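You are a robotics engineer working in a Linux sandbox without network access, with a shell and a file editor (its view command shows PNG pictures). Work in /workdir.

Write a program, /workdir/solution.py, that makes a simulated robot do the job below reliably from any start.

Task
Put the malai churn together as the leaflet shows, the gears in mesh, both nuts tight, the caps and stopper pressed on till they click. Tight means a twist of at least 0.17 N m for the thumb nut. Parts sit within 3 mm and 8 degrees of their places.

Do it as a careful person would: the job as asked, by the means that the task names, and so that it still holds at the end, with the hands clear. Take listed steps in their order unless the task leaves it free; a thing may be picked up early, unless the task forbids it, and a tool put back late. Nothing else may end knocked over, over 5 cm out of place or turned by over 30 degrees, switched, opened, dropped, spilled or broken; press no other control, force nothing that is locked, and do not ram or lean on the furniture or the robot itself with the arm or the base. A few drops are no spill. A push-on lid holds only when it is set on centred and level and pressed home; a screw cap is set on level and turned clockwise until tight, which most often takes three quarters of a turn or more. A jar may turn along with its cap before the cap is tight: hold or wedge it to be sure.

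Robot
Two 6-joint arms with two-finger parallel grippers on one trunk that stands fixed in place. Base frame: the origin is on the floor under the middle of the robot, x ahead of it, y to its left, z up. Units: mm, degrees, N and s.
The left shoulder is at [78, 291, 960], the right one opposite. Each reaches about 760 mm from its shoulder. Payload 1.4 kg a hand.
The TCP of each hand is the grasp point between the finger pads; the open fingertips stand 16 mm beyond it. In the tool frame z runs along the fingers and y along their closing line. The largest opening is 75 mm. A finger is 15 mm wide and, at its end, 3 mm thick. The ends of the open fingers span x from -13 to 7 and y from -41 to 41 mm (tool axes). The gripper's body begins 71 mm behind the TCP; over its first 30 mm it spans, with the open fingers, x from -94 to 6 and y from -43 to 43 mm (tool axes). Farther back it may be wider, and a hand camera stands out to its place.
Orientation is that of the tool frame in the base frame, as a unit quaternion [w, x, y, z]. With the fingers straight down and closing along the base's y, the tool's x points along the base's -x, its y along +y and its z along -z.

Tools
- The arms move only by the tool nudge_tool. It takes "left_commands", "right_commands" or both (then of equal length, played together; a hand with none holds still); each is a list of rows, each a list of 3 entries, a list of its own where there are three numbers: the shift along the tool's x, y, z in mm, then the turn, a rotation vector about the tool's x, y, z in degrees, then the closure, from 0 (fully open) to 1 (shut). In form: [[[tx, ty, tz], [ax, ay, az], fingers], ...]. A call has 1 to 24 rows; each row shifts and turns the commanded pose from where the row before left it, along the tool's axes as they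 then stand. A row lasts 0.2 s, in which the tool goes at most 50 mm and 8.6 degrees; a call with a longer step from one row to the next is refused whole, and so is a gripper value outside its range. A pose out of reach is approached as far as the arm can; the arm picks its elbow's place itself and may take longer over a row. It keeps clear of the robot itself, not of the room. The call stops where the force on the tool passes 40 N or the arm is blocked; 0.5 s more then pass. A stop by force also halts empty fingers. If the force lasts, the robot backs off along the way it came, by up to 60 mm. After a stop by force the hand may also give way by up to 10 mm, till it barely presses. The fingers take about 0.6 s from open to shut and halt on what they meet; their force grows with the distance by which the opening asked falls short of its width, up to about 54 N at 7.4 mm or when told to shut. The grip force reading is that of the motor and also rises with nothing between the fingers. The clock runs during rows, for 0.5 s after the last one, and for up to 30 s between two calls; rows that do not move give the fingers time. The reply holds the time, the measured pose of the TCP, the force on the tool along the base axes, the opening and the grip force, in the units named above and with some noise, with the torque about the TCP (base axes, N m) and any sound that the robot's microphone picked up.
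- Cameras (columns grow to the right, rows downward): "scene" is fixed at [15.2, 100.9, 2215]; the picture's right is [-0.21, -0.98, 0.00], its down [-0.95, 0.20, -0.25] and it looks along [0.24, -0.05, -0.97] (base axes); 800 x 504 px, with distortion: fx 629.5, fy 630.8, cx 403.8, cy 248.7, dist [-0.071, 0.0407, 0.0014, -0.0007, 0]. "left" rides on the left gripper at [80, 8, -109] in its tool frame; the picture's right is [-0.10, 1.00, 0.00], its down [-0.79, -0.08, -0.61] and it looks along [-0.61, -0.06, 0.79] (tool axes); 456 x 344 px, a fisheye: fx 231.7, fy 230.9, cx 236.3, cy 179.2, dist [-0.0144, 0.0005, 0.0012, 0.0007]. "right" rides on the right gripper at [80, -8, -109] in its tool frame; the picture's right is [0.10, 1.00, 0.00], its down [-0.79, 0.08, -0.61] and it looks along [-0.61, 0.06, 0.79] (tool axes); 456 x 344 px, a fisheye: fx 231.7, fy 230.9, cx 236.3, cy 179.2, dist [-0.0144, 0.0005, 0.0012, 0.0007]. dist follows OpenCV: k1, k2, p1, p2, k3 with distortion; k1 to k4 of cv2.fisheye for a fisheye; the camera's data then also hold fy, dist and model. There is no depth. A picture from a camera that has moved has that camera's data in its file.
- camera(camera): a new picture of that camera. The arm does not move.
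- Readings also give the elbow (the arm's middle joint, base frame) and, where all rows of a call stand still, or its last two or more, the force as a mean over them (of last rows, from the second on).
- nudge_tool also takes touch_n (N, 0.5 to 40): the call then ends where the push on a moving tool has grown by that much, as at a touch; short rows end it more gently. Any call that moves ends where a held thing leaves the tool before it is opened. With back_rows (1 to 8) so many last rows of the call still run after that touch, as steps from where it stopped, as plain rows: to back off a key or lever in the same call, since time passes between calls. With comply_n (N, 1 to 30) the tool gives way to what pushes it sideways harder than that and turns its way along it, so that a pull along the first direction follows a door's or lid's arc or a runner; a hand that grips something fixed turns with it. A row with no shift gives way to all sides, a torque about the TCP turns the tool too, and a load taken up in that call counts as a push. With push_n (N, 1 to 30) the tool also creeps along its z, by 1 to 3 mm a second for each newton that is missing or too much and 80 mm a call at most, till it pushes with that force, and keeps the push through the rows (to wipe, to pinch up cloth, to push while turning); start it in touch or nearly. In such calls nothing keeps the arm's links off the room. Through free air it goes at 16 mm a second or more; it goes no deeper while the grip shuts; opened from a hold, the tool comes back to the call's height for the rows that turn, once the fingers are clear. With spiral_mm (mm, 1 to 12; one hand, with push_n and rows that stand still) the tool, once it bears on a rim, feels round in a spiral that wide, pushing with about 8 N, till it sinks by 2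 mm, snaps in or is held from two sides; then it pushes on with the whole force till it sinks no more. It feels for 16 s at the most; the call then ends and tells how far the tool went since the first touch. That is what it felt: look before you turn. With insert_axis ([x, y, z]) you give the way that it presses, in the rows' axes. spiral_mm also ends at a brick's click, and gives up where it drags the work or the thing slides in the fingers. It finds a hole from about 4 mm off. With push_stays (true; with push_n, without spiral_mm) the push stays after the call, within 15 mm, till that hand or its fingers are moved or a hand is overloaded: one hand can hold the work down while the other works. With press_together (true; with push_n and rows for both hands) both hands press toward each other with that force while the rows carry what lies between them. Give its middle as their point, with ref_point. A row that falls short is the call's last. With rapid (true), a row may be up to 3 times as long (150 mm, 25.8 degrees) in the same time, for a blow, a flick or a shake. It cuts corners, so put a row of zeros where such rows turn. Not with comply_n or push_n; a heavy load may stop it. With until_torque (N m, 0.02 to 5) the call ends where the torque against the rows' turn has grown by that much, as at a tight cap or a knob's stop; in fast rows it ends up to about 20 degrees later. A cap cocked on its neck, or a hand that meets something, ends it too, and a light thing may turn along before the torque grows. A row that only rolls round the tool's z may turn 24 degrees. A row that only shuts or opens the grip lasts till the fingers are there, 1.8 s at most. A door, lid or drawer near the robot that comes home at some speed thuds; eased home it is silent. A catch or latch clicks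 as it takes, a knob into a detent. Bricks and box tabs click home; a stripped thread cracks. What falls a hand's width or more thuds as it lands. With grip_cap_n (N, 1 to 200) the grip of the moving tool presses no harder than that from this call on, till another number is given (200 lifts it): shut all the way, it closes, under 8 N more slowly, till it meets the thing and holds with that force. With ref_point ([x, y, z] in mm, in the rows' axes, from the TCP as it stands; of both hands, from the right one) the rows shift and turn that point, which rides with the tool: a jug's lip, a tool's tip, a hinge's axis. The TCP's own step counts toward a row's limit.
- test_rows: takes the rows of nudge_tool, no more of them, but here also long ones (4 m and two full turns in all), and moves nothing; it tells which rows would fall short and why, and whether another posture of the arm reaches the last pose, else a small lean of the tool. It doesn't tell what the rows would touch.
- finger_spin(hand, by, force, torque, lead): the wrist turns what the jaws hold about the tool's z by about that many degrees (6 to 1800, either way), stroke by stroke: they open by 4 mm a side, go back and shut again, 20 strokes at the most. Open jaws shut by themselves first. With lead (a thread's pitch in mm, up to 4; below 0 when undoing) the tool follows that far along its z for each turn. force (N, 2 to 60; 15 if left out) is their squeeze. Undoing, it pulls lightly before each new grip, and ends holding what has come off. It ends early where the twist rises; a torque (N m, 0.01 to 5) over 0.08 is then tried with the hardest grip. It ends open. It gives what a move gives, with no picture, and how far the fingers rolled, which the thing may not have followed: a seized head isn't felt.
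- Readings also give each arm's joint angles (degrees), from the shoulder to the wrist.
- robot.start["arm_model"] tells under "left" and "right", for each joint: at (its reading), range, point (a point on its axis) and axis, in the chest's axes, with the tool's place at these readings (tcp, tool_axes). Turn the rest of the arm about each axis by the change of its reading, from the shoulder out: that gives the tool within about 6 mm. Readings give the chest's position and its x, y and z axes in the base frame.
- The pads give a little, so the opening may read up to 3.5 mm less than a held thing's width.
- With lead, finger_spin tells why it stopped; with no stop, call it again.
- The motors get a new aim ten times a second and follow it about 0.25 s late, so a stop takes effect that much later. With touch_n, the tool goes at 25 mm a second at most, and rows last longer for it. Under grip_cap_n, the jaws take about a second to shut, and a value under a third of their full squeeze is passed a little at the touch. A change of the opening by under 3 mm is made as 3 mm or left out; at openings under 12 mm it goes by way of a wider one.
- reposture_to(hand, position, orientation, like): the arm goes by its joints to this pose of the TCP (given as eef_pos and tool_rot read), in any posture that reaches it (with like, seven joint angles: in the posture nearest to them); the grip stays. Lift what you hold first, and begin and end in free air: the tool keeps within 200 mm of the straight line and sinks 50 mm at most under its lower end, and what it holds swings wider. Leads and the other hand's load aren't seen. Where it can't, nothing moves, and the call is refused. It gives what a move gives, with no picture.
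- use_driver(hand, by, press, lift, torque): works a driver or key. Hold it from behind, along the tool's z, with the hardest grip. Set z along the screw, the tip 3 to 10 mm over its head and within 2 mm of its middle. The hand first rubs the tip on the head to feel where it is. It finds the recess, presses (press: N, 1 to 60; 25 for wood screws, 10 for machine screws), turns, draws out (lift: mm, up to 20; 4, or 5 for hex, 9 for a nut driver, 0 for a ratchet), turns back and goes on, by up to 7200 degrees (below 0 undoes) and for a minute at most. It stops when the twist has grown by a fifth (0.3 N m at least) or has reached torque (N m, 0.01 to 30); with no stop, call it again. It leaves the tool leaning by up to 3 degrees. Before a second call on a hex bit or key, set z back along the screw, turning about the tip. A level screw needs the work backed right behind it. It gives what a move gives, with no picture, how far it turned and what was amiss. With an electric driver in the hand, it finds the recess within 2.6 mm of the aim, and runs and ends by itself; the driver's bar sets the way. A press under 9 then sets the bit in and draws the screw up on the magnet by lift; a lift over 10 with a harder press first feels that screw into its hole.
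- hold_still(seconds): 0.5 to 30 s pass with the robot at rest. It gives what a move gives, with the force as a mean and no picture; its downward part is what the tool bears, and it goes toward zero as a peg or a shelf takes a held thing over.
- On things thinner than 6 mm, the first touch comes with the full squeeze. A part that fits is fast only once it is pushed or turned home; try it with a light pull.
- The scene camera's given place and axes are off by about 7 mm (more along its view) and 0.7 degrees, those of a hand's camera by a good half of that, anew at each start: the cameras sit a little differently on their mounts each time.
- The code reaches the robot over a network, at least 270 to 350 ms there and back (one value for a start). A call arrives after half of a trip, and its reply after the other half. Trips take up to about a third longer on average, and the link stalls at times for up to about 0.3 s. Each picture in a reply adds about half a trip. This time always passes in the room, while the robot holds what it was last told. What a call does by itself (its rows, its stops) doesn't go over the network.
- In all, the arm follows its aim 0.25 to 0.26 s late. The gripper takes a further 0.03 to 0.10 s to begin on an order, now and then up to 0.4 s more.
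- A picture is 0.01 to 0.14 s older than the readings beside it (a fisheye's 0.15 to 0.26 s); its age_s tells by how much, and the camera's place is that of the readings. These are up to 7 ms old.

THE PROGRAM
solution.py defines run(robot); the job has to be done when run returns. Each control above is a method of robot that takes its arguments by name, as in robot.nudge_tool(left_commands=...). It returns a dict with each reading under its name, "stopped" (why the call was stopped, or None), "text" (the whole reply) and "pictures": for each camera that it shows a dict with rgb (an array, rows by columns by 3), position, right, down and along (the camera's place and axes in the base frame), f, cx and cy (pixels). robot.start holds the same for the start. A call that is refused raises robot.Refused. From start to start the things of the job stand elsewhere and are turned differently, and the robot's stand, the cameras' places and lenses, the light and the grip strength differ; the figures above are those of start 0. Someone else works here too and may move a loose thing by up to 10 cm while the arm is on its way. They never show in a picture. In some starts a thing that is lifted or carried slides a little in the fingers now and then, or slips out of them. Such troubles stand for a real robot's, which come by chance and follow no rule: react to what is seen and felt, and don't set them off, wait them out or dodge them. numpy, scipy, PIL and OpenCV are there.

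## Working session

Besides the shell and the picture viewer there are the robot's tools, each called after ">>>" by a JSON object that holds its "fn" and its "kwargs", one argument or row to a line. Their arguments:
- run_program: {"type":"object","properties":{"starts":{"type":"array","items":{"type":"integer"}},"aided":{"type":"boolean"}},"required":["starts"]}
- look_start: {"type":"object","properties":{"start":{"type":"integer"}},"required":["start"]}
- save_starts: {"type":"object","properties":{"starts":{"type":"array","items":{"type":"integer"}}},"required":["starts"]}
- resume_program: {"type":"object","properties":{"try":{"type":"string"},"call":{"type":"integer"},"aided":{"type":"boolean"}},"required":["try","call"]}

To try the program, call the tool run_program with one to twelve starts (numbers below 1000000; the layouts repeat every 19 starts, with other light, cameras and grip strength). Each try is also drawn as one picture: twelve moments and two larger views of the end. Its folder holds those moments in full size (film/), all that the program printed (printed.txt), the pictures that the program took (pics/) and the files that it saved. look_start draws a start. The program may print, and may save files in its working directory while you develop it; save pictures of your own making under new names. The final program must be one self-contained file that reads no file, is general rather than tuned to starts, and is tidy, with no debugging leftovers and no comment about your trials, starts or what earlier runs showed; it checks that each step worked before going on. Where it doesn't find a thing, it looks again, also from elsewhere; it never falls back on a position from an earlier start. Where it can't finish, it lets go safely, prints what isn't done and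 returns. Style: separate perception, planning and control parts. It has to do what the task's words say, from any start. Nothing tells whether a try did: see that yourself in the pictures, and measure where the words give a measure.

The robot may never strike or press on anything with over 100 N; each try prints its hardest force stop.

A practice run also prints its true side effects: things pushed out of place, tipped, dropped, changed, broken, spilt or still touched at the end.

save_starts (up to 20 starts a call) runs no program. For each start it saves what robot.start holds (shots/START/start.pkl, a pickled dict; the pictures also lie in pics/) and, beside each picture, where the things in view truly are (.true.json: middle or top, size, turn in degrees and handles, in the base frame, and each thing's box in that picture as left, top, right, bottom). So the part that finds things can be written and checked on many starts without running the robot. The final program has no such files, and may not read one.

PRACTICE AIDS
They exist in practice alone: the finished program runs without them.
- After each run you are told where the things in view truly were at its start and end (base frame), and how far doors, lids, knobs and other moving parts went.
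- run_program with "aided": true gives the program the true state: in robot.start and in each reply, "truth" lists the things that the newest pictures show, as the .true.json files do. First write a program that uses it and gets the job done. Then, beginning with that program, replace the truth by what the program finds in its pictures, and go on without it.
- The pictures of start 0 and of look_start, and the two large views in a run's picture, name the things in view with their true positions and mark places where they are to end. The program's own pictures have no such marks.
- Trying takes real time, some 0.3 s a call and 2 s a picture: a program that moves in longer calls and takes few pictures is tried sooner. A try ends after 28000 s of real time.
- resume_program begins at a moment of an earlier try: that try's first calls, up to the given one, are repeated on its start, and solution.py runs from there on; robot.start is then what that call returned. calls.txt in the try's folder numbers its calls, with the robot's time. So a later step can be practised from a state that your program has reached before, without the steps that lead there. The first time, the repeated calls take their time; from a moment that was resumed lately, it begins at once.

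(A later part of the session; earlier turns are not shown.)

View /workdir/tmp/m0.png

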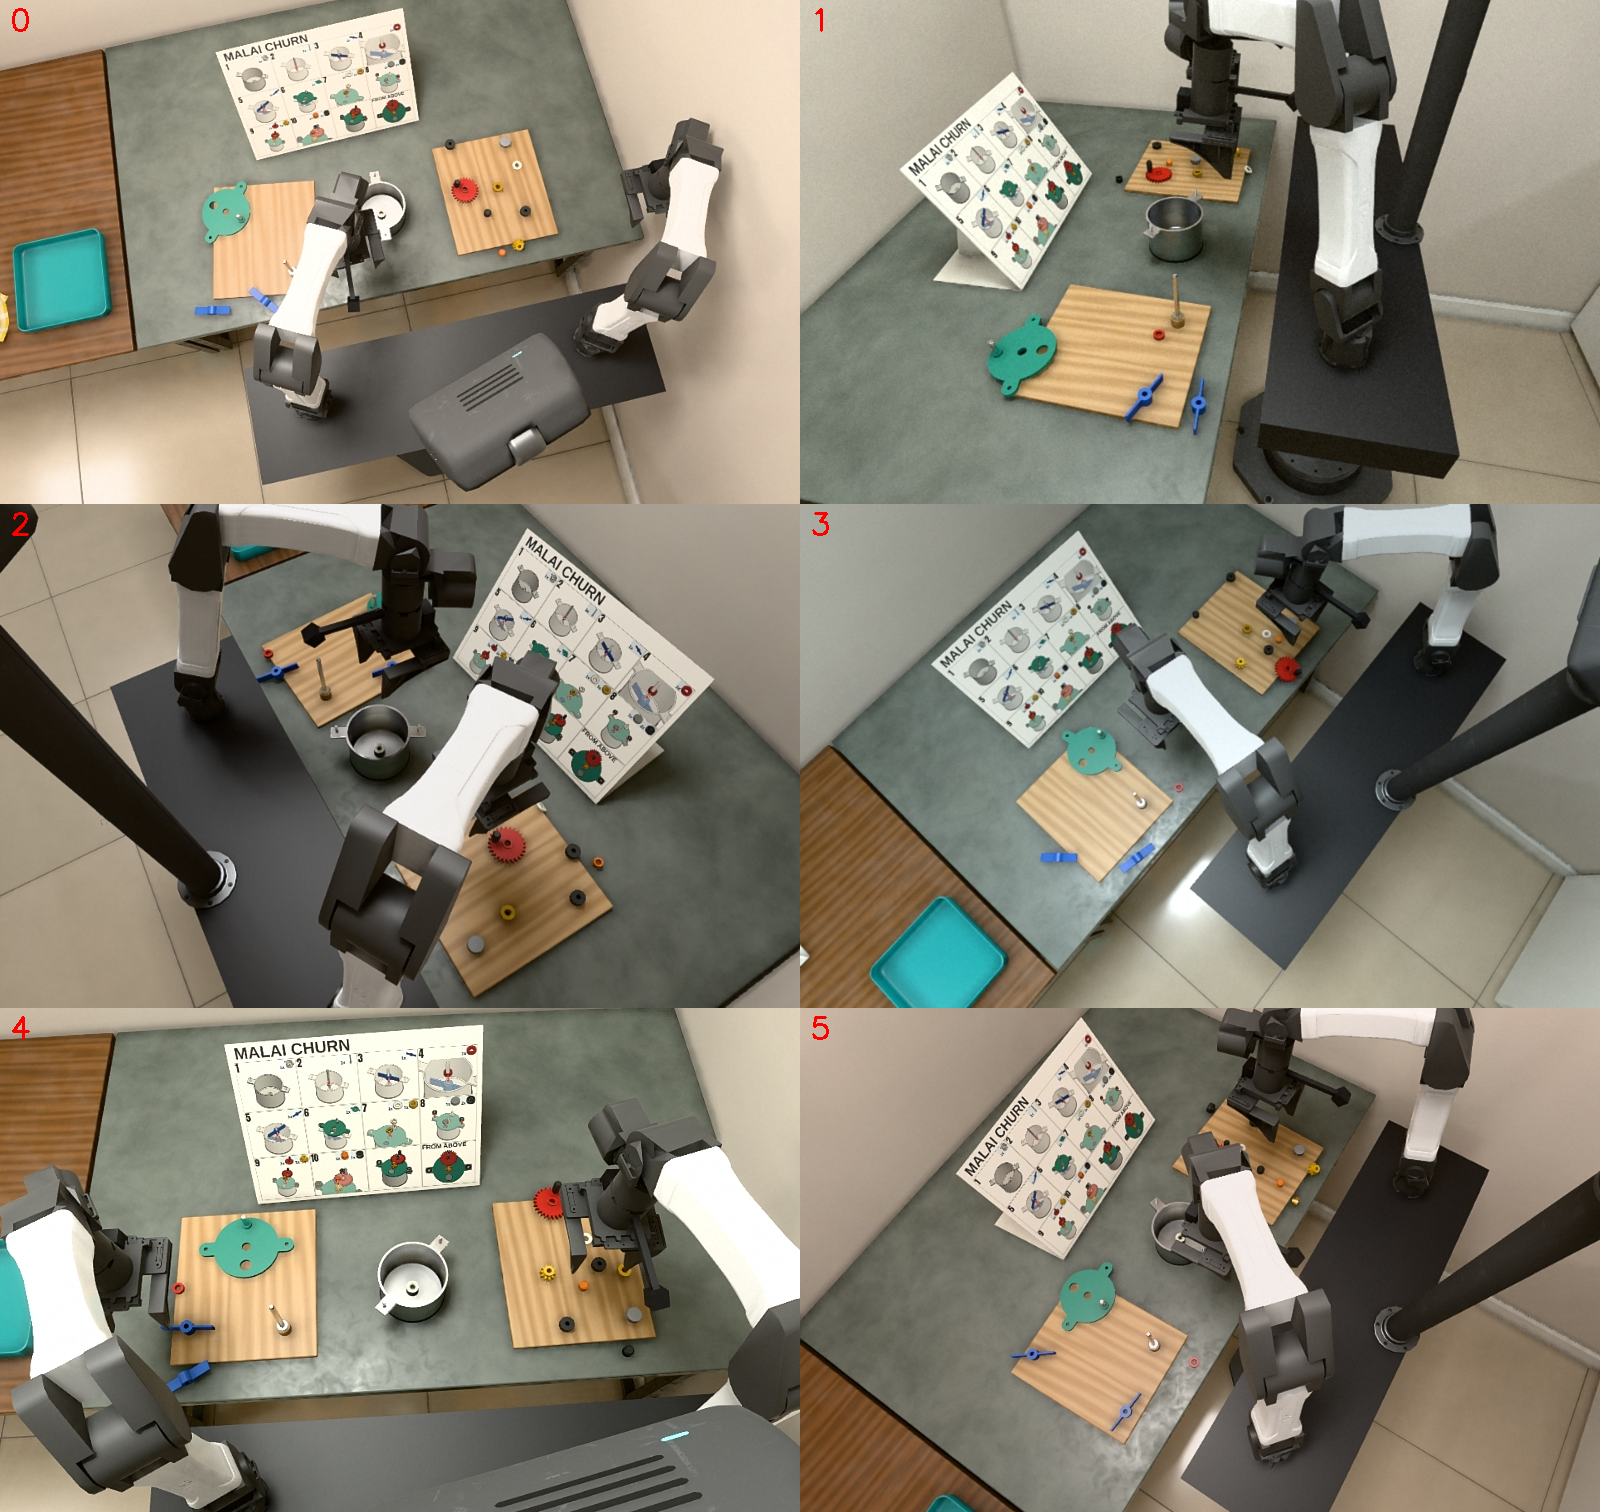

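View /workdir/tmp/m1.png

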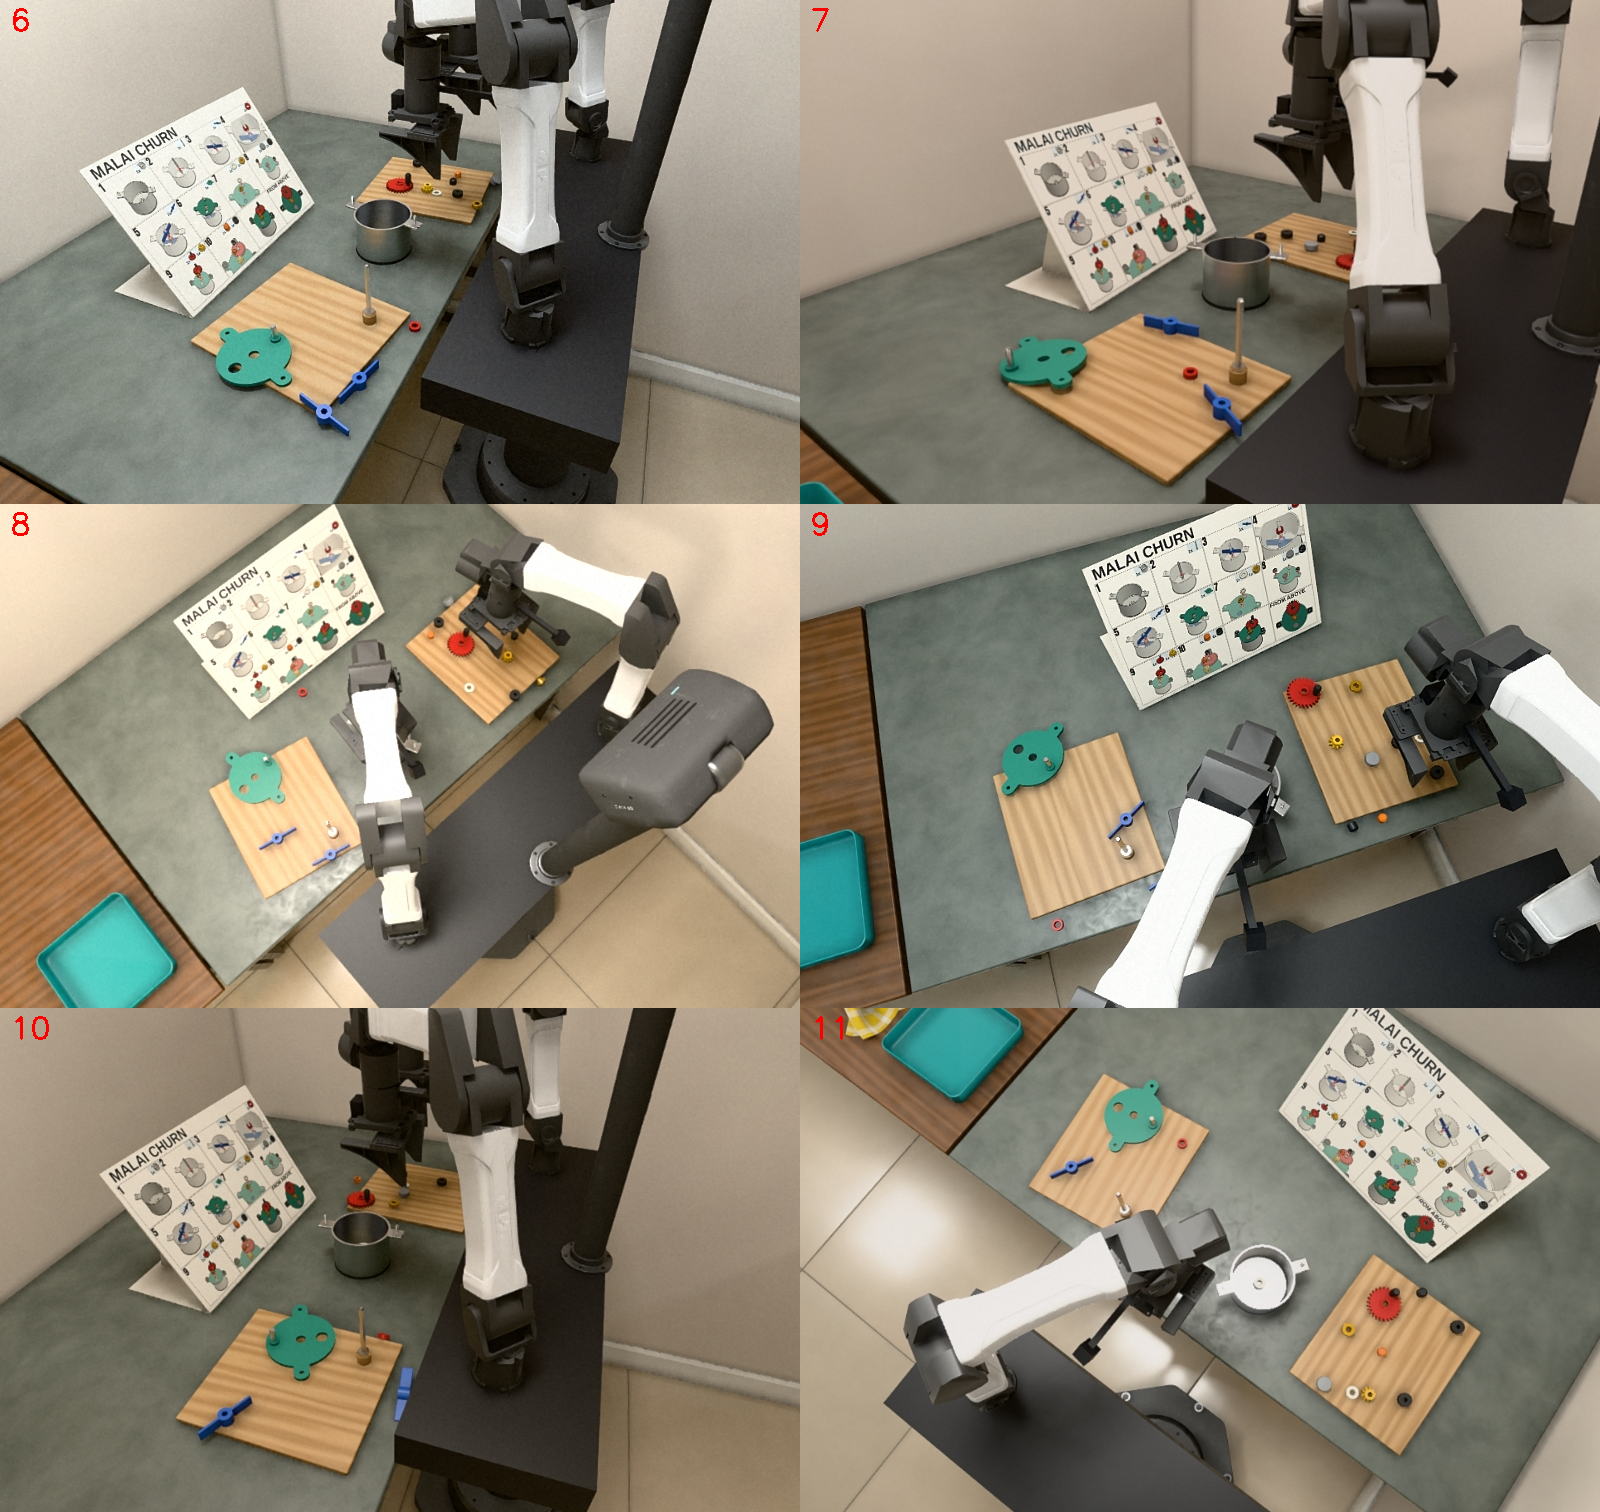

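View /workdir/tmp/m2.png

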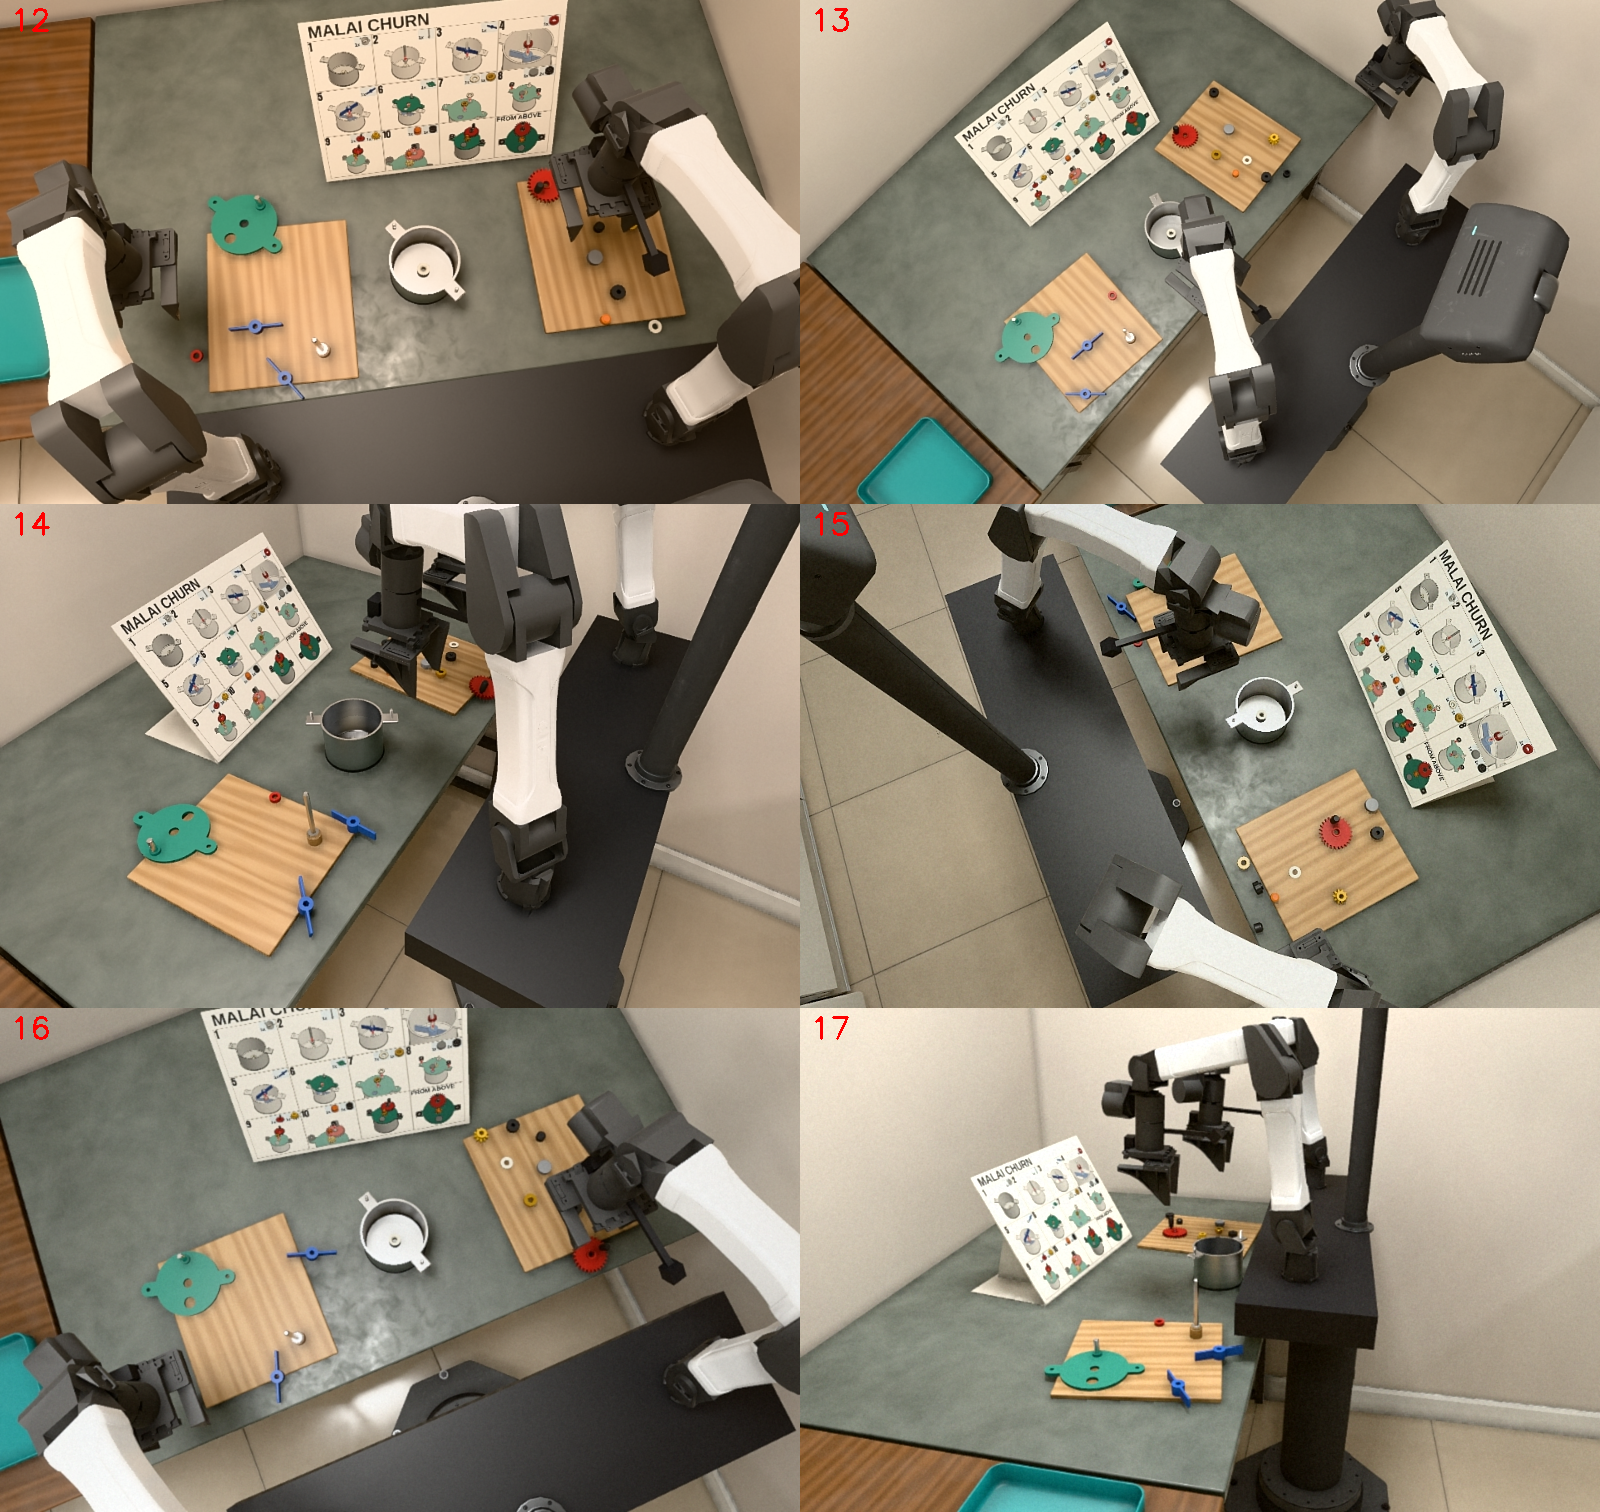

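>>> {"fn": "look_start", "kwargs": {
  "start": 12
}}

```text
clock: 0.0
left_eef_pos: [290.3, 411.2, 977.7]
left_tool_rot: [-0.016, -0.006, 1.0, 0.003]
left_ft_force: [-0.1, -0.7, -0.1]
left_wrist_torque: [0.03, 0.04, 0.0]
left_width: 75.0
left_finger_force: 0.0
left_joint angles: [-21.6, 6.7, 0.0, 98.3, 76.6, 91.0, -20.9]
left_elbow: [106.9, 318.9, 1222.0]
right_eef_pos: [328.1, -220.2, 980.7]
right_tool_rot: [0.004, -0.003, 1.0, 0.008]
right_ft_force: [-0.1, -1.2, -0.3]
right_wrist_torque: [0.01, -0.03, 0.0]
right_width: 75.0
right_finger_force: 0.0
right_joint angles: [14.0, 10.3, 0.0, 93.2, 75.9, 89.3, 13.6]
right_elbow: [124.9, -284.1, 1219.9]
chest position: [0.0, 0.0, 960.1]
chest axes: [[1.0, 0.0, 0.0], [0.0, 1.0, 0.0], [0.0, 0.0, 1.0]]
pictures: runs/002_start12/pics/000_scene.png, runs/002_start12/pics/000_right.png, runs/002_start12/pics/000_left.png
```

```bash
cd /workdir; python3 -c "
import pickle, numpy as np
for s in range(19):
    d=pickle.load(open(f'shots/{s}/start.pkl','rb'))
    p=d['pictures']
    print(s,d['left_eef_pos'],d['right_eef_pos'],d['chest position'],'scene',p['scene']['position'],round(p['scene']['f']),'L',p['left']['f'],p['left']['cx'],p['left']['cy'],p['left']['rgb'].shape, p['left']['model'],'R',p['right']['f'],p['right']['rgb'].shape)
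    from scipy.spatial.transform import Rotation as Ro
    for h in ('left','right'):
        q=d[h+'_tool_rot']; R=Ro.from_quat([q[1],q[2],q[3],q[0]]).as_matrix()
        print('     ',h,np.round(R.T@(p[h]['position']-np.array(d[h+'_eef_pos'])),1),np.round(R.T@p[h]['right'],3),np.round(R.T@p[h]['along'],3), p[h]['dist'])
" | head -40
```

```text
0 [295.5, 153.8, 980.1] [265.4, -460.8, 977.0] [0.0, 0.1, 960.1] scene [  15.2  100.9 2215. ] 630 L 231.7 236.3 179.2 (344, 456, 3) fisheye R 231.7 (344, 456, 3)
      left [  79.6    8.  -110.4] [-0.097  0.995 -0.001] [-0.61  -0.058  0.791] [-0.0144  0.0005  0.0012  0.0007]
      right [  80.1   -7.6 -109.2] [0.097 0.995 0.001] [-0.61   0.058  0.79 ] [-0.0144  0.0005  0.0012  0.0007]
1 [270.2, 57.2, 1003.8] [305.0, -252.1, 979.9] [-0.0, -0.1, 959.8] scene [ 163.9  773.7 1436.4] 500 L 231.7 236.3 179.2 (344, 456, 3) fisheye R 231.7 (344, 456, 3)
      left [  79.2    7.6 -110.6] [-0.098  0.995 -0.002] [-0.609 -0.058  0.791] [-0.0144  0.0005  0.0012  0.0007]
      right [  80.2   -7.6 -109.3] [0.098 0.995 0.   ] [-0.61  0.06  0.79] [-0.0144  0.0005  0.0012  0.0007]
2 [313.0, 117.1, 982.8] [309.6, -129.9, 980.2] [0.0, 0.1, 960.1] scene [  89.1 -365.3 1674.8] 561 L 231.7 236.3 179.2 (344, 456, 3) fisheye R 231.7 (344, 456, 3)
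      left [  79.3    8.2 -110.2] [-0.098  0.995 -0.001] [-0.609 -0.059  0.791] [-0.0144  0.0005  0.0012  0.0007]
      right [  80.3   -8.1 -109.3] [ 0.097  0.995 -0.   ] [-0.609  0.06   0.791] [-0.0144  0.0005  0.0012  0.0007]
3 [362.1, 225.2, 980.8] [310.9, -119.6, 981.1] [-0.1, 0.1, 959.9] scene [ 123.6  412.5 1842.5] 476 L 231.7 236.3 179.2 (344, 456, 3) fisheye R 231.7 (344, 456, 3)
      left [  80.6    7.5 -110.5] [-0.097  0.995 -0.   ] [-0.608 -0.059  0.792] [-0.0144  0.0005  0.0012  0.0007]
      right [  80.2   -8.1 -109.3] [0.097 0.995 0.   ] [-0.61   0.059  0.791] [-0.0144  0.0005  0.0012  0.0007]
4 [283.9, 426.9, 977.7] [330.9, -218.0, 980.2] [0.1, -0.1, 959.8] scene [  10.7   79.  1771.8] 630 L 231.7 236.3 179.2 (344, 456, 3) fisheye R 231.7 (344, 456, 3)
      left [  80.3    8.3 -110.2] [-0.097  0.995 -0.001] [-0.61  -0.059  0.79 ] [-0.0144  0.0005  0.0012  0.0007]
      right [  80.    -7.9 -109.3] [0.097 0.995 0.   ] [-0.609  0.059  0.791] [-0.0144  0.0005  0.0012  0.0007]
5 [262.1, 70.1, 983.7] [336.4, -206.9, 980.2] [-0.2, 0.2, 960.0] scene [ 156.6  369.  1769.9] 494 L 231.7 236.3 179.2 (344, 456, 3) fisheye R 231.7 (344, 456, 3)
      left [  79.3    7.2 -110.4] [-0.095  0.995 -0.001] [-0.609 -0.058  0.791] [-0.0144  0.0005  0.0012  0.0007]
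      right [  80.4   -7.9 -109.1] [ 0.101  0.995 -0.001] [-0.609  0.063  0.791] [-0.0144  0.0005  0.0012  0.0007]
6 [262.8, 80.1, 981.1] [252.1, -96.7, 1028.9] [-0.0, -0.0, 959.9] scene [  10.2  838.1 1362.6] 516 L 231.7 236.3 179.2 (344, 456, 3) fisheye R 231.7 (344, 456, 3)
      left [  80.5    7.6 -110.4] [-0.099  0.995  0.001] [-0.609 -0.062  0.791] [-0.0144  0.0005  0.0012  0.0007]
      right [  80.3   -7.7 -109.7] [0.096 0.995 0.   ] [-0.61   0.059  0.791] [-0.0144  0.0005  0.0012  0.0007]
7 [274.9, -9.3, 983.3] [297.7, -257.7, 979.9] [-0.1, -0.2, 960.0] scene [ -64.9  750.9 1221.6] 628 L 231.7 236.3 179.2 (344, 456, 3) fisheye R 231.7 (344, 456, 3)
      left [  79.8    8.7 -110.1] [-0.099  0.995  0.001] [-0.61  -0.061  0.79 ] [-0.0144  0.0005  0.0012  0.0007]
      right [  80.    -8.3 -109.3] [ 0.098  0.995 -0.002] [-0.61   0.062  0.79 ] [-0.0144  0.0005  0.0012  0.0007]
8 [317.4, 106.1, 982.6] [324.2, -227.0, 979.9] [0.1, -0.1, 960.0] scene [  32.9  322.4 2116.9] 630 L 231.7 236.3 179.2 (344, 456, 3) fisheye R 231.7 (344, 456, 3)
      left [  79.9    8.4 -110.4] [-0.097  0.995 -0.001] [-0.61  -0.059  0.791] [-0.0144  0.0005  0.0012  0.0007]
      right [  80.    -8.1 -109.5] [0.098 0.995 0.001] [-0.61   0.059  0.79 ] [-0.0144  0.0005  0.0012  0.0007]
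9 [261.3, 85.8, 1005.2] [315.7, -237.5, 980.5] [-0.0, 0.1, 960.1] scene [ 160.9  154.9 1773.3] 578 L 231.7 236.3 179.2 (344, 456, 3) fisheye R 231.7 (344, 456, 3)
      left [  80.4    7.5 -110.5] [-0.097  0.995  0.   ] [-0.609 -0.06   0.791] [-0.0144  0.0005  0.0012  0.0007]
      right [  80.    -7.6 -109.7] [ 0.099  0.995 -0.001] [-0.609  0.061  0.791] [-0.0144  0.0005  0.0012  0.0007]
10 [272.4, 43.5, 1004.2] [287.3, -168.4, 1011.7] [-0.0, -0.1, 959.9] scene [  39.5  783.7 1423.1] 531 L 231.7 236.3 179.2 (344, 456, 3) fisheye R 231.7 (344, 456, 3)
      left [  79.7    7.8 -110.3] [-0.097  0.995 -0.   ] [-0.609 -0.059  0.791] [-0.0144  0.0005  0.0012  0.0007]
      right [  80.1   -8.  -109.3] [ 0.098  0.995 -0.   ] [-0.607  0.06   0.792] [-0.0144  0.0005  0.0012  0.0007]
11 [295.5, 155.4, 1022.8] [270.6, -456.1, 976.5] [0.1, -0.1, 959.9] scene [ 253.4   30.9 1925.9] 630 L 231.7 236.3 179.2 (344, 456, 3) fisheye R 231.7 (344, 456, 3)
      left [  80.3    7.7 -109.9] [-0.102  0.995 -0.   ] [-0.608 -0.062  0.792] [-0.0144  0.0005  0.0012  0.0007]
      right [  79.7   -7.8 -108.8] [ 0.096  0.995 -0.   ] [-0.61   0.059  0.791] [-0.0144  0.0005  0.0012  0.0007]
12 [290.3, 411.2, 977.7] [328.1, -220.2, 980.7] [0.0, 0.0, 960.1] scene [  83.2   86.3 1816. ] 630 L 231.7 236.3 179.2 (344, 456, 3) fisheye R 231.7 (344, 456, 3)
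      left [  80.5    7.5 -110.5] [-0.099  0.995  0.001] [-0.607 -0.061  0.792] [-0.0144  0.0005  0.0012  0.0007]
      right [  80.1   -7.6 -109.3] [0.098 0.995 0.002] [-0.61   0.059  0.791] [-0.0144  0.0005  0.0012  0.0007]
13 [258.4, 98.9, 1027.2] [251.6, -477.8, 976.6] [0.1, 0.0, 960.0] scene [ 114.6  334.1 2191.3] 630 L 231.7 236.3 179.2 (344, 456, 3) fisheye R 231.7 (344, 456, 3)
```

View /workdir/runs/002_start12/pics/000_scene.png

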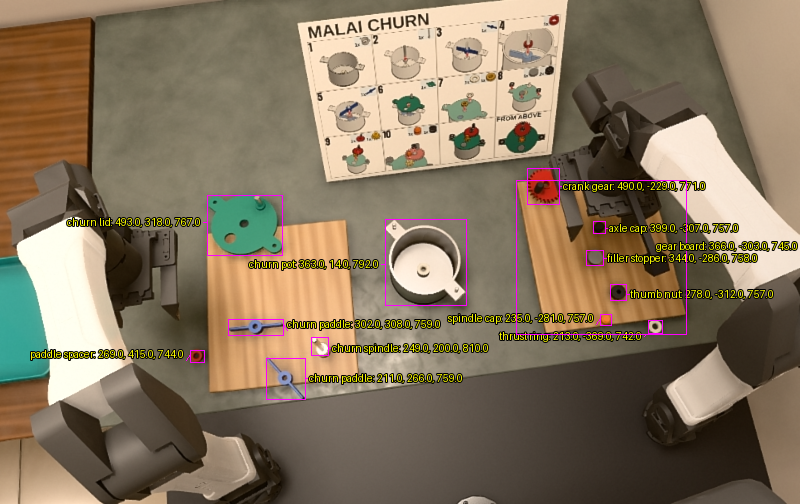

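```bash
cd /workdir; python3 -c "
import cv2, numpy as np
L=[]
for s in (0,4,12,7):
    L.append(np.hstack([cv2.resize(cv2.imread(f'shots/{s}/pics/000_{h}.png'),None,fx=1.7,fy=1.7,interpolation=cv2.INTER_CUBIC) for h in ('left','right')]))
cv2.imwrite('tmp/a.png',np.vstack(L[1:3]))
"
```

```text
(no output)
```

View /workdir/tmp/a.png

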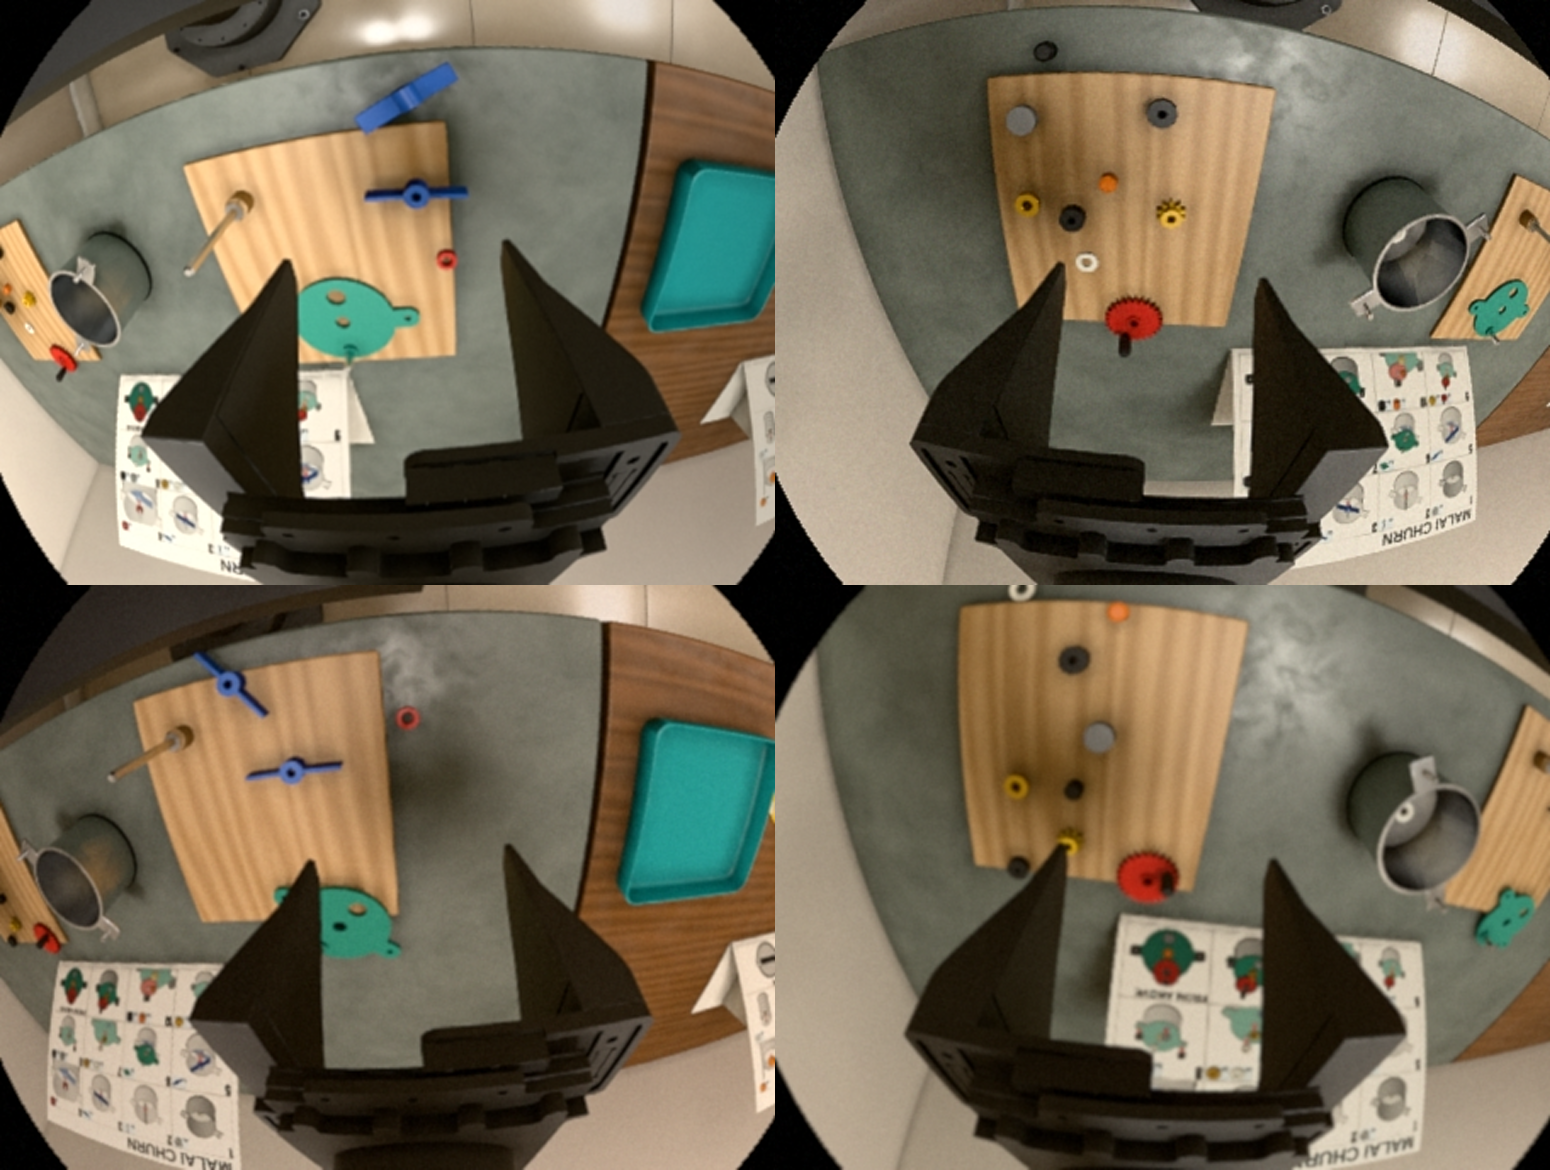

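```bash
mkdir -p /workdir/dev && cd /workdir && cat > dev/base0.py <<'EOF'
import time, pickle, math
import numpy as np
from scipy.spatial.transform import Rotation as Ro

def qR(q): return Ro.from_quat([q[1], q[2], q[3], q[0]]).as_matrix()
def Rq(R):
    q = Ro.from_matrix(R).as_quat(); return [float(q[3]), float(q[0]), float(q[1]), float(q[2])]
def rv(v): return Ro.from_rotvec(np.radians(v)).as_matrix()
def vr(R): return np.degrees(Ro.from_matrix(R).as_rotvec())
DOWN = np.diag([-1., 1, -1])
LOG = []
class Bot:
    def __init__(s, robot):
        s.r = robot; s.last = robot.start; s.grip = {'left': 0., 'right': 0.}
        s.note('start', {}, robot.start)
    def note(s, name, kw, r):
        LOG.append((name, kw, r)); s.last = r
    def call(s, name, **kw):
        t = time.time()
        r = getattr(s.r, name)(**kw)
        s.note(name, kw, r); r['_dt'] = time.time() - t
        return r
    def pose(s, h):
        for _, _, r in reversed(LOG):
            if h + '_eef_pos' in r: return np.array(r[h + '_eef_pos']), qR(r[h + '_tool_rot'])
    def rows(s, h, p, R, step=40, ang=8, g=None):
        p0, R0 = s.pose(h)
        w = vr(R0.T @ R); d = np.array(p) - p0
        n = max(1, math.ceil(np.linalg.norm(d) / step), math.ceil(np.linalg.norm(w) / ang))
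        if g is not None: s.grip[h] = g
        return [[((R0 @ rv(w * i / n)).T @ d / n).tolist(), (w / n).tolist(), s.grip[h]] for i in range(n)]
    def move(s, h, p, R, step=40, ang=8, g=None, **kw):
        rows = s.rows(h, p, R, step, ang, g)
        for i in range(0, len(rows), 24):
            r = s.call('nudge_tool', **{h + '_commands': rows[i:i + 24]}, **kw)
        return r
    def save(s):
        pickle.dump(LOG, open('log.pkl', 'wb'))
EOF
cat > dev/p1.py <<'EOF'
def run(robot):
    b = Bot(robot)
    print([a for a in dir(robot) if not a.startswith('_')])
    print(robot.start['truth'])
    try:
        for k in range(3):
            for d in (30, -30):
                r = b.call('nudge_tool', left_commands=[[[0, 0, d], [0, 0, 0], 0]])
                print(r['clock'], r['left_eef_pos'], r['left_tool_rot'], r['left_ft_force'], list(r['pictures']), r['_dt'])
        print(r['text']); print(r.keys())
        for k in range(3):
            r = b.call('nudge_tool', left_commands=[[[0, 0, 0], [0, 0, 0], 0]])
            print(r['clock'], r['left_eef_pos'], r['left_tool_rot'], r['left_ft_force'], list(r['pictures']), r['_dt'])
        r = b.call('camera', camera='left'); print(r['text'], r.keys(), r['_dt']); print(r.get('truth'))
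        r = b.call('hold_still', seconds=0.5); print(r['text'], r.keys(), r['_dt'])
        r = b.call('test_rows', left_commands=[[[0, 0, 500], [0, 0, 0], 0]]); print(r['text'], r.keys(), r['_dt'])
        # the leaflet
        for y in (60, -30):
            for z, x in ((930, 480), (880, 470)):
                r = b.move('right', [x, y - 60, z], rv([0, -40, 0]) @ DOWN)
                print(r['right_eef_pos'], r['stopped'])
                b.call('camera', camera='right')
    finally:
        b.save()
EOF
cat dev/base0.py dev/p1.py > solution.py
```

```text
(no output)
```

>>> {"fn": "run_program", "kwargs": {
  "starts": [4],
  "aided": true
}}

```text
start 4: the program ran to its end; ended at 19 s after 20 calls; force stops 0; side effects: none; picture: runs/003_start4/film.png
truly, at the start (base frame, mm): churn pot middle [396.0, 43.0, 792.0], turned -43.0 degrees; churn spindle middle [337.0, 266.0, 810.0], turned -90.0 degrees; churn paddle middle [262.0, 431.0, 751.0], turned 116.0 degrees; churn paddle middle [347.0, 431.0, 759.0], turned 88.0 degrees; paddle spacer middle [422.0, 455.0, 754.0], turned 98.0 degrees; churn lid middle [494.0, 337.0, 769.0], turned -90.0 degrees; brass bush middle [405.0, -334.0, 757.0], turned 164.0 degrees; small gear middle [410.0, -198.0, 759.0], turned 94.0 degrees; thrust ring middle [474.0, -279.0, 752.0], turned 29.0 degrees; crank gear middle [549.0, -227.0, 771.0], turned -113.0 degrees; axle cap middle [263.0, -317.0, 747.0], turned -82.0 degrees; spindle cap middle [382.0, -257.0, 757.0], turned -89.0 degrees; filler stopper middle [322.0, -334.0, 758.0], turned -152.0 degrees; thumb nut middle [313.0, -215.0, 757.0], turned 119.0 degrees; thumb nut middle [419.0, -291.0, 757.0], turned -160.0 degrees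; gear board middle [422.0, -244.0, 745.0], turned -89.0 degrees
truly, at the end (base frame, mm): churn pot middle [396.0, 43.0, 792.0], turned -43.0 degrees; churn spindle middle [337.0, 266.0, 810.0], turned -90.0 degrees; churn paddle middle [262.0, 431.0, 751.0], turned 116.0 degrees; churn paddle middle [347.0, 431.0, 759.0], turned 88.0 degrees; paddle spacer middle [422.0, 455.0, 754.0], turned 98.0 degrees; churn lid middle [494.0, 337.0, 769.0], turned -90.0 degrees; brass bush middle [405.0, -334.0, 757.0], turned 164.0 degrees; small gear middle [410.0, -198.0, 759.0], turned 94.0 degrees; thrust ring middle [474.0, -279.0, 752.0], turned 29.0 degrees; crank gear middle [549.0, -227.0, 771.0], turned -113.0 degrees; axle cap middle [263.0, -317.0, 747.0], turned -82.0 degrees; spindle cap middle [382.0, -257.0, 757.0], turned -89.0 degrees; filler stopper middle [322.0, -334.0, 758.0], turned -152.0 degrees; thumb nut middle [313.0, -215.0, 757.0], turned 119.0 degrees; thumb nut middle [419.0, -291.0, 757.0], turned -160.0 degrees; gear board middle [422.0, -244.0, 745.0], turned -89.0 degrees
w': 29.0, 'tilt': 0, 'foot_top_z': [750.0, 754.0]}, {'name': 'crank gear', 'centre': [549.0, -227.0, 771.0], 'size': [66.0, 66.0, 42.0], 'yaw': -113.0, 'tilt': 0, 'foot_top_z': [750.0, 792.0]}, {'name': 'axle cap', 'centre': [263.0, -317.0, 747.0], 'size': [18.0, 18.0, 15.0], 'yaw': -82.0, 'tilt': 0, 'foot_top_z': [740.0, 755.0]}, {'name': 'spindle cap', 'centre': [382.0, -257.0, 757.0], 'size': [16.0, 16.0, 15.0], 'yaw': -89.0, 'tilt': 0, 'foot_top_z': [750.0, 765.0]}, {'name': 'filler stopper', 'centre': [322.0, -334.0, 758.0], 'size': [27.0, 27.0, 16.0], 'yaw': -152.0, 'tilt': 0, 'foot_top_z': [750.0, 766.0]}, {'name': 'thumb nut', 'centre': [313.0, -215.0, 757.0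], 'size': [25.0, 25.0, 15.0], 'yaw': 119.0, 'tilt': 0, 'foot_top_z': [750.0, 765.0]}, {'name': 'thumb nut', 'centre': [419.0, -291.0, 757.0], 'size': [25.0, 25.0, 15.0], 'yaw': -160.0, 'tilt': 0, 'foot_top_z': [750.0, 765.0]}, {'name': 'gear board', 'centre': [422.0, -244.0, 745.0], 'size': [250.0, 280.0, 10.0], 'yaw': -89.0, 'tilt': 0, 'foot_top_z': [740.0, 750.0]}]
clock: 10.9
left_eef_pos: [284.3, 426.3, 972.9]
left_tool_rot: [-0.009, -0.006, 1.0, -0.004]
left_ft_force: [-2.2, -1.0, -3.2]
left_mean force: [-2.57, -0.76, -2.71]
left_wrist_torque: [0.02, -0.09, -0.03]
left_width: 75.1
left_finger_force: 0.0
left_joint angles: [-25.3, 6.3, 0.0, 99.8, 75.0, 90.0, -24.6]
left_elbow: [104.0, 321.1, 1222.2]
right_eef_pos: [331.0, -218.1, 980.2]
right_tool_rot: [0.006, -0.004, 1.0, 0.004]
right_ft_force: [1.2, 0.1, -0.5]
right_mean force: [-0.05, -0.17, 0.08]
right_wrist_torque: [0.03, 0.0, -0.02]
right_width: 75.1
right_finger_force: 0.1
right_joint angles: [14.5, 10.9, 0.0, 92.4, 75.9, 89.7, 14.0]
right_elbow: [128.1, -281.8, 1219.0]
chest position: [0.1, -0.1, 959.8]
chest axes: [[1.0, 0.0, 0.0], [0.0, 1.0, 0.0], [0.0, 0.0, 1.0]] dict_keys(['stopped', 'text', 'clock', 'left_eef_pos', 'left_tool_rot', 'left_ft_force', 'left_mean force', 'left_wrist_torque', 'left_width', 'left_finger_force', 'left_joint angles', 'left_elbow', 'right_eef_pos', 'right_tool_rot', 'right_ft_force', 'right_mean force', 'right_wrist_torque', 'right_width', 'right_finger_force', 'right_joint angles', 'right_elbow', 'chest position', 'chest axes', 'truth', 'pictures', '_dt']) 0.6111414432525635
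every row is in reach dict_keys(['stopped', 'text', 'every row is in reach', 'truth', 'pictures', '_dt']) 0.17803740501403809
[468.0, -3.9, 930.6] None
[477.4, 0.6, 887.0] None
[484.1, -90.0, 916.5] None
[461.9, -95.5, 878.0] None
```

```bash
cd /workdir/runs/003_start4; ls . pics film; cat calls.txt | cut -c1-200; cut -c1-260 printed.txt | head -50
```

```text
.:
calls.txt
film
film.png
log.pkl
pics
printed.txt
solution.py

film:
00_0s.png
01_0s.png
02_6s.png
03_6s.png
04_6s.png
05_11s.png
06_11s.png
07_17s.png
08_17s.png
09_17s.png
10_19s.png
11_19s.png

pics:
000_left.json
000_left.png
000_right.json
000_right.png
000_scene.json
000_scene.png
011_left.json
011_left.png
016_right.json
016_right.png
018_right.json
018_right.png
021_right.json
021_right.png
023_right.json
023_right.png
1 0.9 s nudge_tool
2 1.9 s nudge_tool
3 2.9 s nudge_tool
4 4.0 s nudge_tool
5 5.0 s nudge_tool
6 6.0 s nudge_tool
7 7.0 s nudge_tool
8 8.1 s nudge_tool
9 9.1 s nudge_tool
10 9.4 s camera
11 10.9 s hold_still
12 11.2 s test_rows
13 13.6 s nudge_tool
14 13.9 s camera
15 15.2 s nudge_tool
16 15.6 s camera
17 17.1 s nudge_tool
18 17.5 s camera
19 18.6 s nudge_tool
20 19.0 s camera
['Refused', 'start']
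[{'name': 'churn pot', 'centre': [396.0, 43.0, 792.0], 'size': [170.0, 114.0, 104.0], 'yaw': -43.0, 'tilt': 0, 'foot_top_z': [740.0, 844.0]}, {'name': 'churn spindle', 'centre': [337.0, 266.0, 810.0], 'size': [18.0, 18.0, 120.0], 'yaw': -90.0, 'tilt': 0, 'foot
0.9 [279.1, 424.7, 954.5] [-0.016, -0.006, 1.0, -0.007] [1.1, 0.4, 3.4] [] 0.46083879470825195
1.9 [288.4, 428.4, 973.6] [0.001, -0.005, 1.0, 0.001] [-2.4, -0.8, -2.0] [] 0.4727742671966553
2.9 [279.9, 424.5, 954.7] [-0.015, -0.006, 1.0, -0.006] [-0.3, 0.2, 1.6] [] 0.4687933921813965
4.0 [288.9, 428.9, 972.4] [0.002, -0.006, 1.0, 0.001] [-3.4, -1.1, -3.2] [] 0.45693445205688477
5.0 [279.6, 424.6, 953.2] [-0.014, -0.006, 1.0, -0.006] [0.2, 0.3, 2.2] [] 0.4679398536682129
6.0 [288.1, 428.3, 971.8] [0.0, -0.006, 1.0, 0.0] [-1.7, -0.3, -1.6] [] 0.4653506278991699
clock: 6.0
left_eef_pos: [288.1, 428.3, 971.8]
left_tool_rot: [0.0, -0.006, 1.0, 0.0]
left_ft_force: [-1.7, -0.3, -1.6]
left_wrist_torque: [0.06, -0.13, -0.02]
left_width: 75.1
left_finger_force: 0.2
left_joint angles: [-25.3, 6.3, 0.0, 99.9, 73.9, 90.0, -24.6]
left_elbow: [104.0, 321.1, 1222.2]
right_eef_pos: [331.0, -218.1, 980.2]
right_tool_rot: [0.006, -0.004, 1.0, 0.004]
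right_ft_force: [-0.3, -1.0, 0.9]
right_wrist_torque: [-0.03, -0.02, 0.0]
right_width: 75.1
right_finger_force: 0.1
right_joint angles: [14.5, 10.9, 0.0, 92.4, 75.9, 89.7, 14.0]
right_elbow: [128.1, -281.8, 1219.0]
left joints allow a turn about the tool's z of: [90.0, -150.0]
chest position: [0.1, -0.1, 959.8]
chest axes: [[1.0, 0.0, 0.0], [0.0, 1.0, 0.0], [0.0, 0.0, 1.0]]
dict_keys(['stopped', 'text', 'clock', 'left_eef_pos', 'left_tool_rot', 'left_ft_force', 'left_wrist_torque', 'left_width', 'left_finger_force', 'left_joint angles', 'left_elbow', 'right_eef_pos', 'right_tool_rot', 'right_ft_force', 'right_wrist_torque', 'righ
7.0 [284.0, 426.2, 972.5] [-0.009, -0.006, 1.0, -0.004] [-2.7, 0.0, -2.4] [] 0.7685458660125732
8.1 [284.1, 426.2, 972.6] [-0.009, -0.006, 1.0, -0.004] [-2.1, -1.1, -1.9] [] 0.4507887363433838
9.1 [284.1, 426.2, 972.7] [-0.009, -0.006, 1.0, -0.004] [-3.0, -1.0, -3.1] [] 0.4431145191192627
taken dict_keys(['stopped', 'text', 'taken', 'truth', 'pictures', '_dt']) 0.5904123783111572
[{'name': 'churn pot', 'centre': [396.0, 43.0, 792.0], 'size': [170.0, 114.0, 104.0], 'yaw': -43.0, 'tilt': 0, 'foot_top_z': [740.0, 844.0]}, {'name': 'churn spindle', 'centre': [337.0, 266.0, 810.0], 'size': [18.0, 18.0, 120.0], 'yaw': -90.0, 'tilt': 0, 'foot
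clock: 10.9
left_eef_pos: [284.3, 426.3, 972.9]
left_tool_rot: [-0.009, -0.006, 1.0, -0.004]
left_ft_force: [-2.2, -1.0, -3.2]
left_mean force: [-2.57, -0.76, -2.71]
left_wrist_torque: [0.02, -0.09, -0.03]
left_width: 75.1
left_finger_force: 0.0
left_joint angles: [-25.3, 6.3, 0.0, 99.8, 75.0, 90.0, -24.6]
left_elbow: [104.0, 321.1, 1222.2]
right_eef_pos: [331.0, -218.1, 980.2]
right_tool_rot: [0.006, -0.004, 1.0, 0.004]
right_ft_force: [1.2, 0.1, -0.5]
right_mean force: [-0.05, -0.17, 0.08]
right_wrist_torque: [0.03, 0.0, -0.02]
right_width: 75.1
```

```bash
cd /workdir; python3 -c "
import cv2, numpy as np
d='runs/003_start4/pics/'
L=[cv2.resize(cv2.imread(d+f'{k:03d}_right.png')[::-1,::-1],None,fx=2,fy=2,interpolation=cv2.INTER_CUBIC) for k in (16,18,21,23)]
cv2.imwrite('tmp/a.png',np.vstack([np.hstack(L[:2]),np.hstack(L[2:])]))
im=cv2.imread('shots/4/pics/000_scene.png')[10:205,215:495]
cv2.imwrite('tmp/b.png',cv2.resize(im,None,fx=6,fy=6,interpolation=cv2.INTER_LANCZOS4))
"
```

```text
(no output)
```

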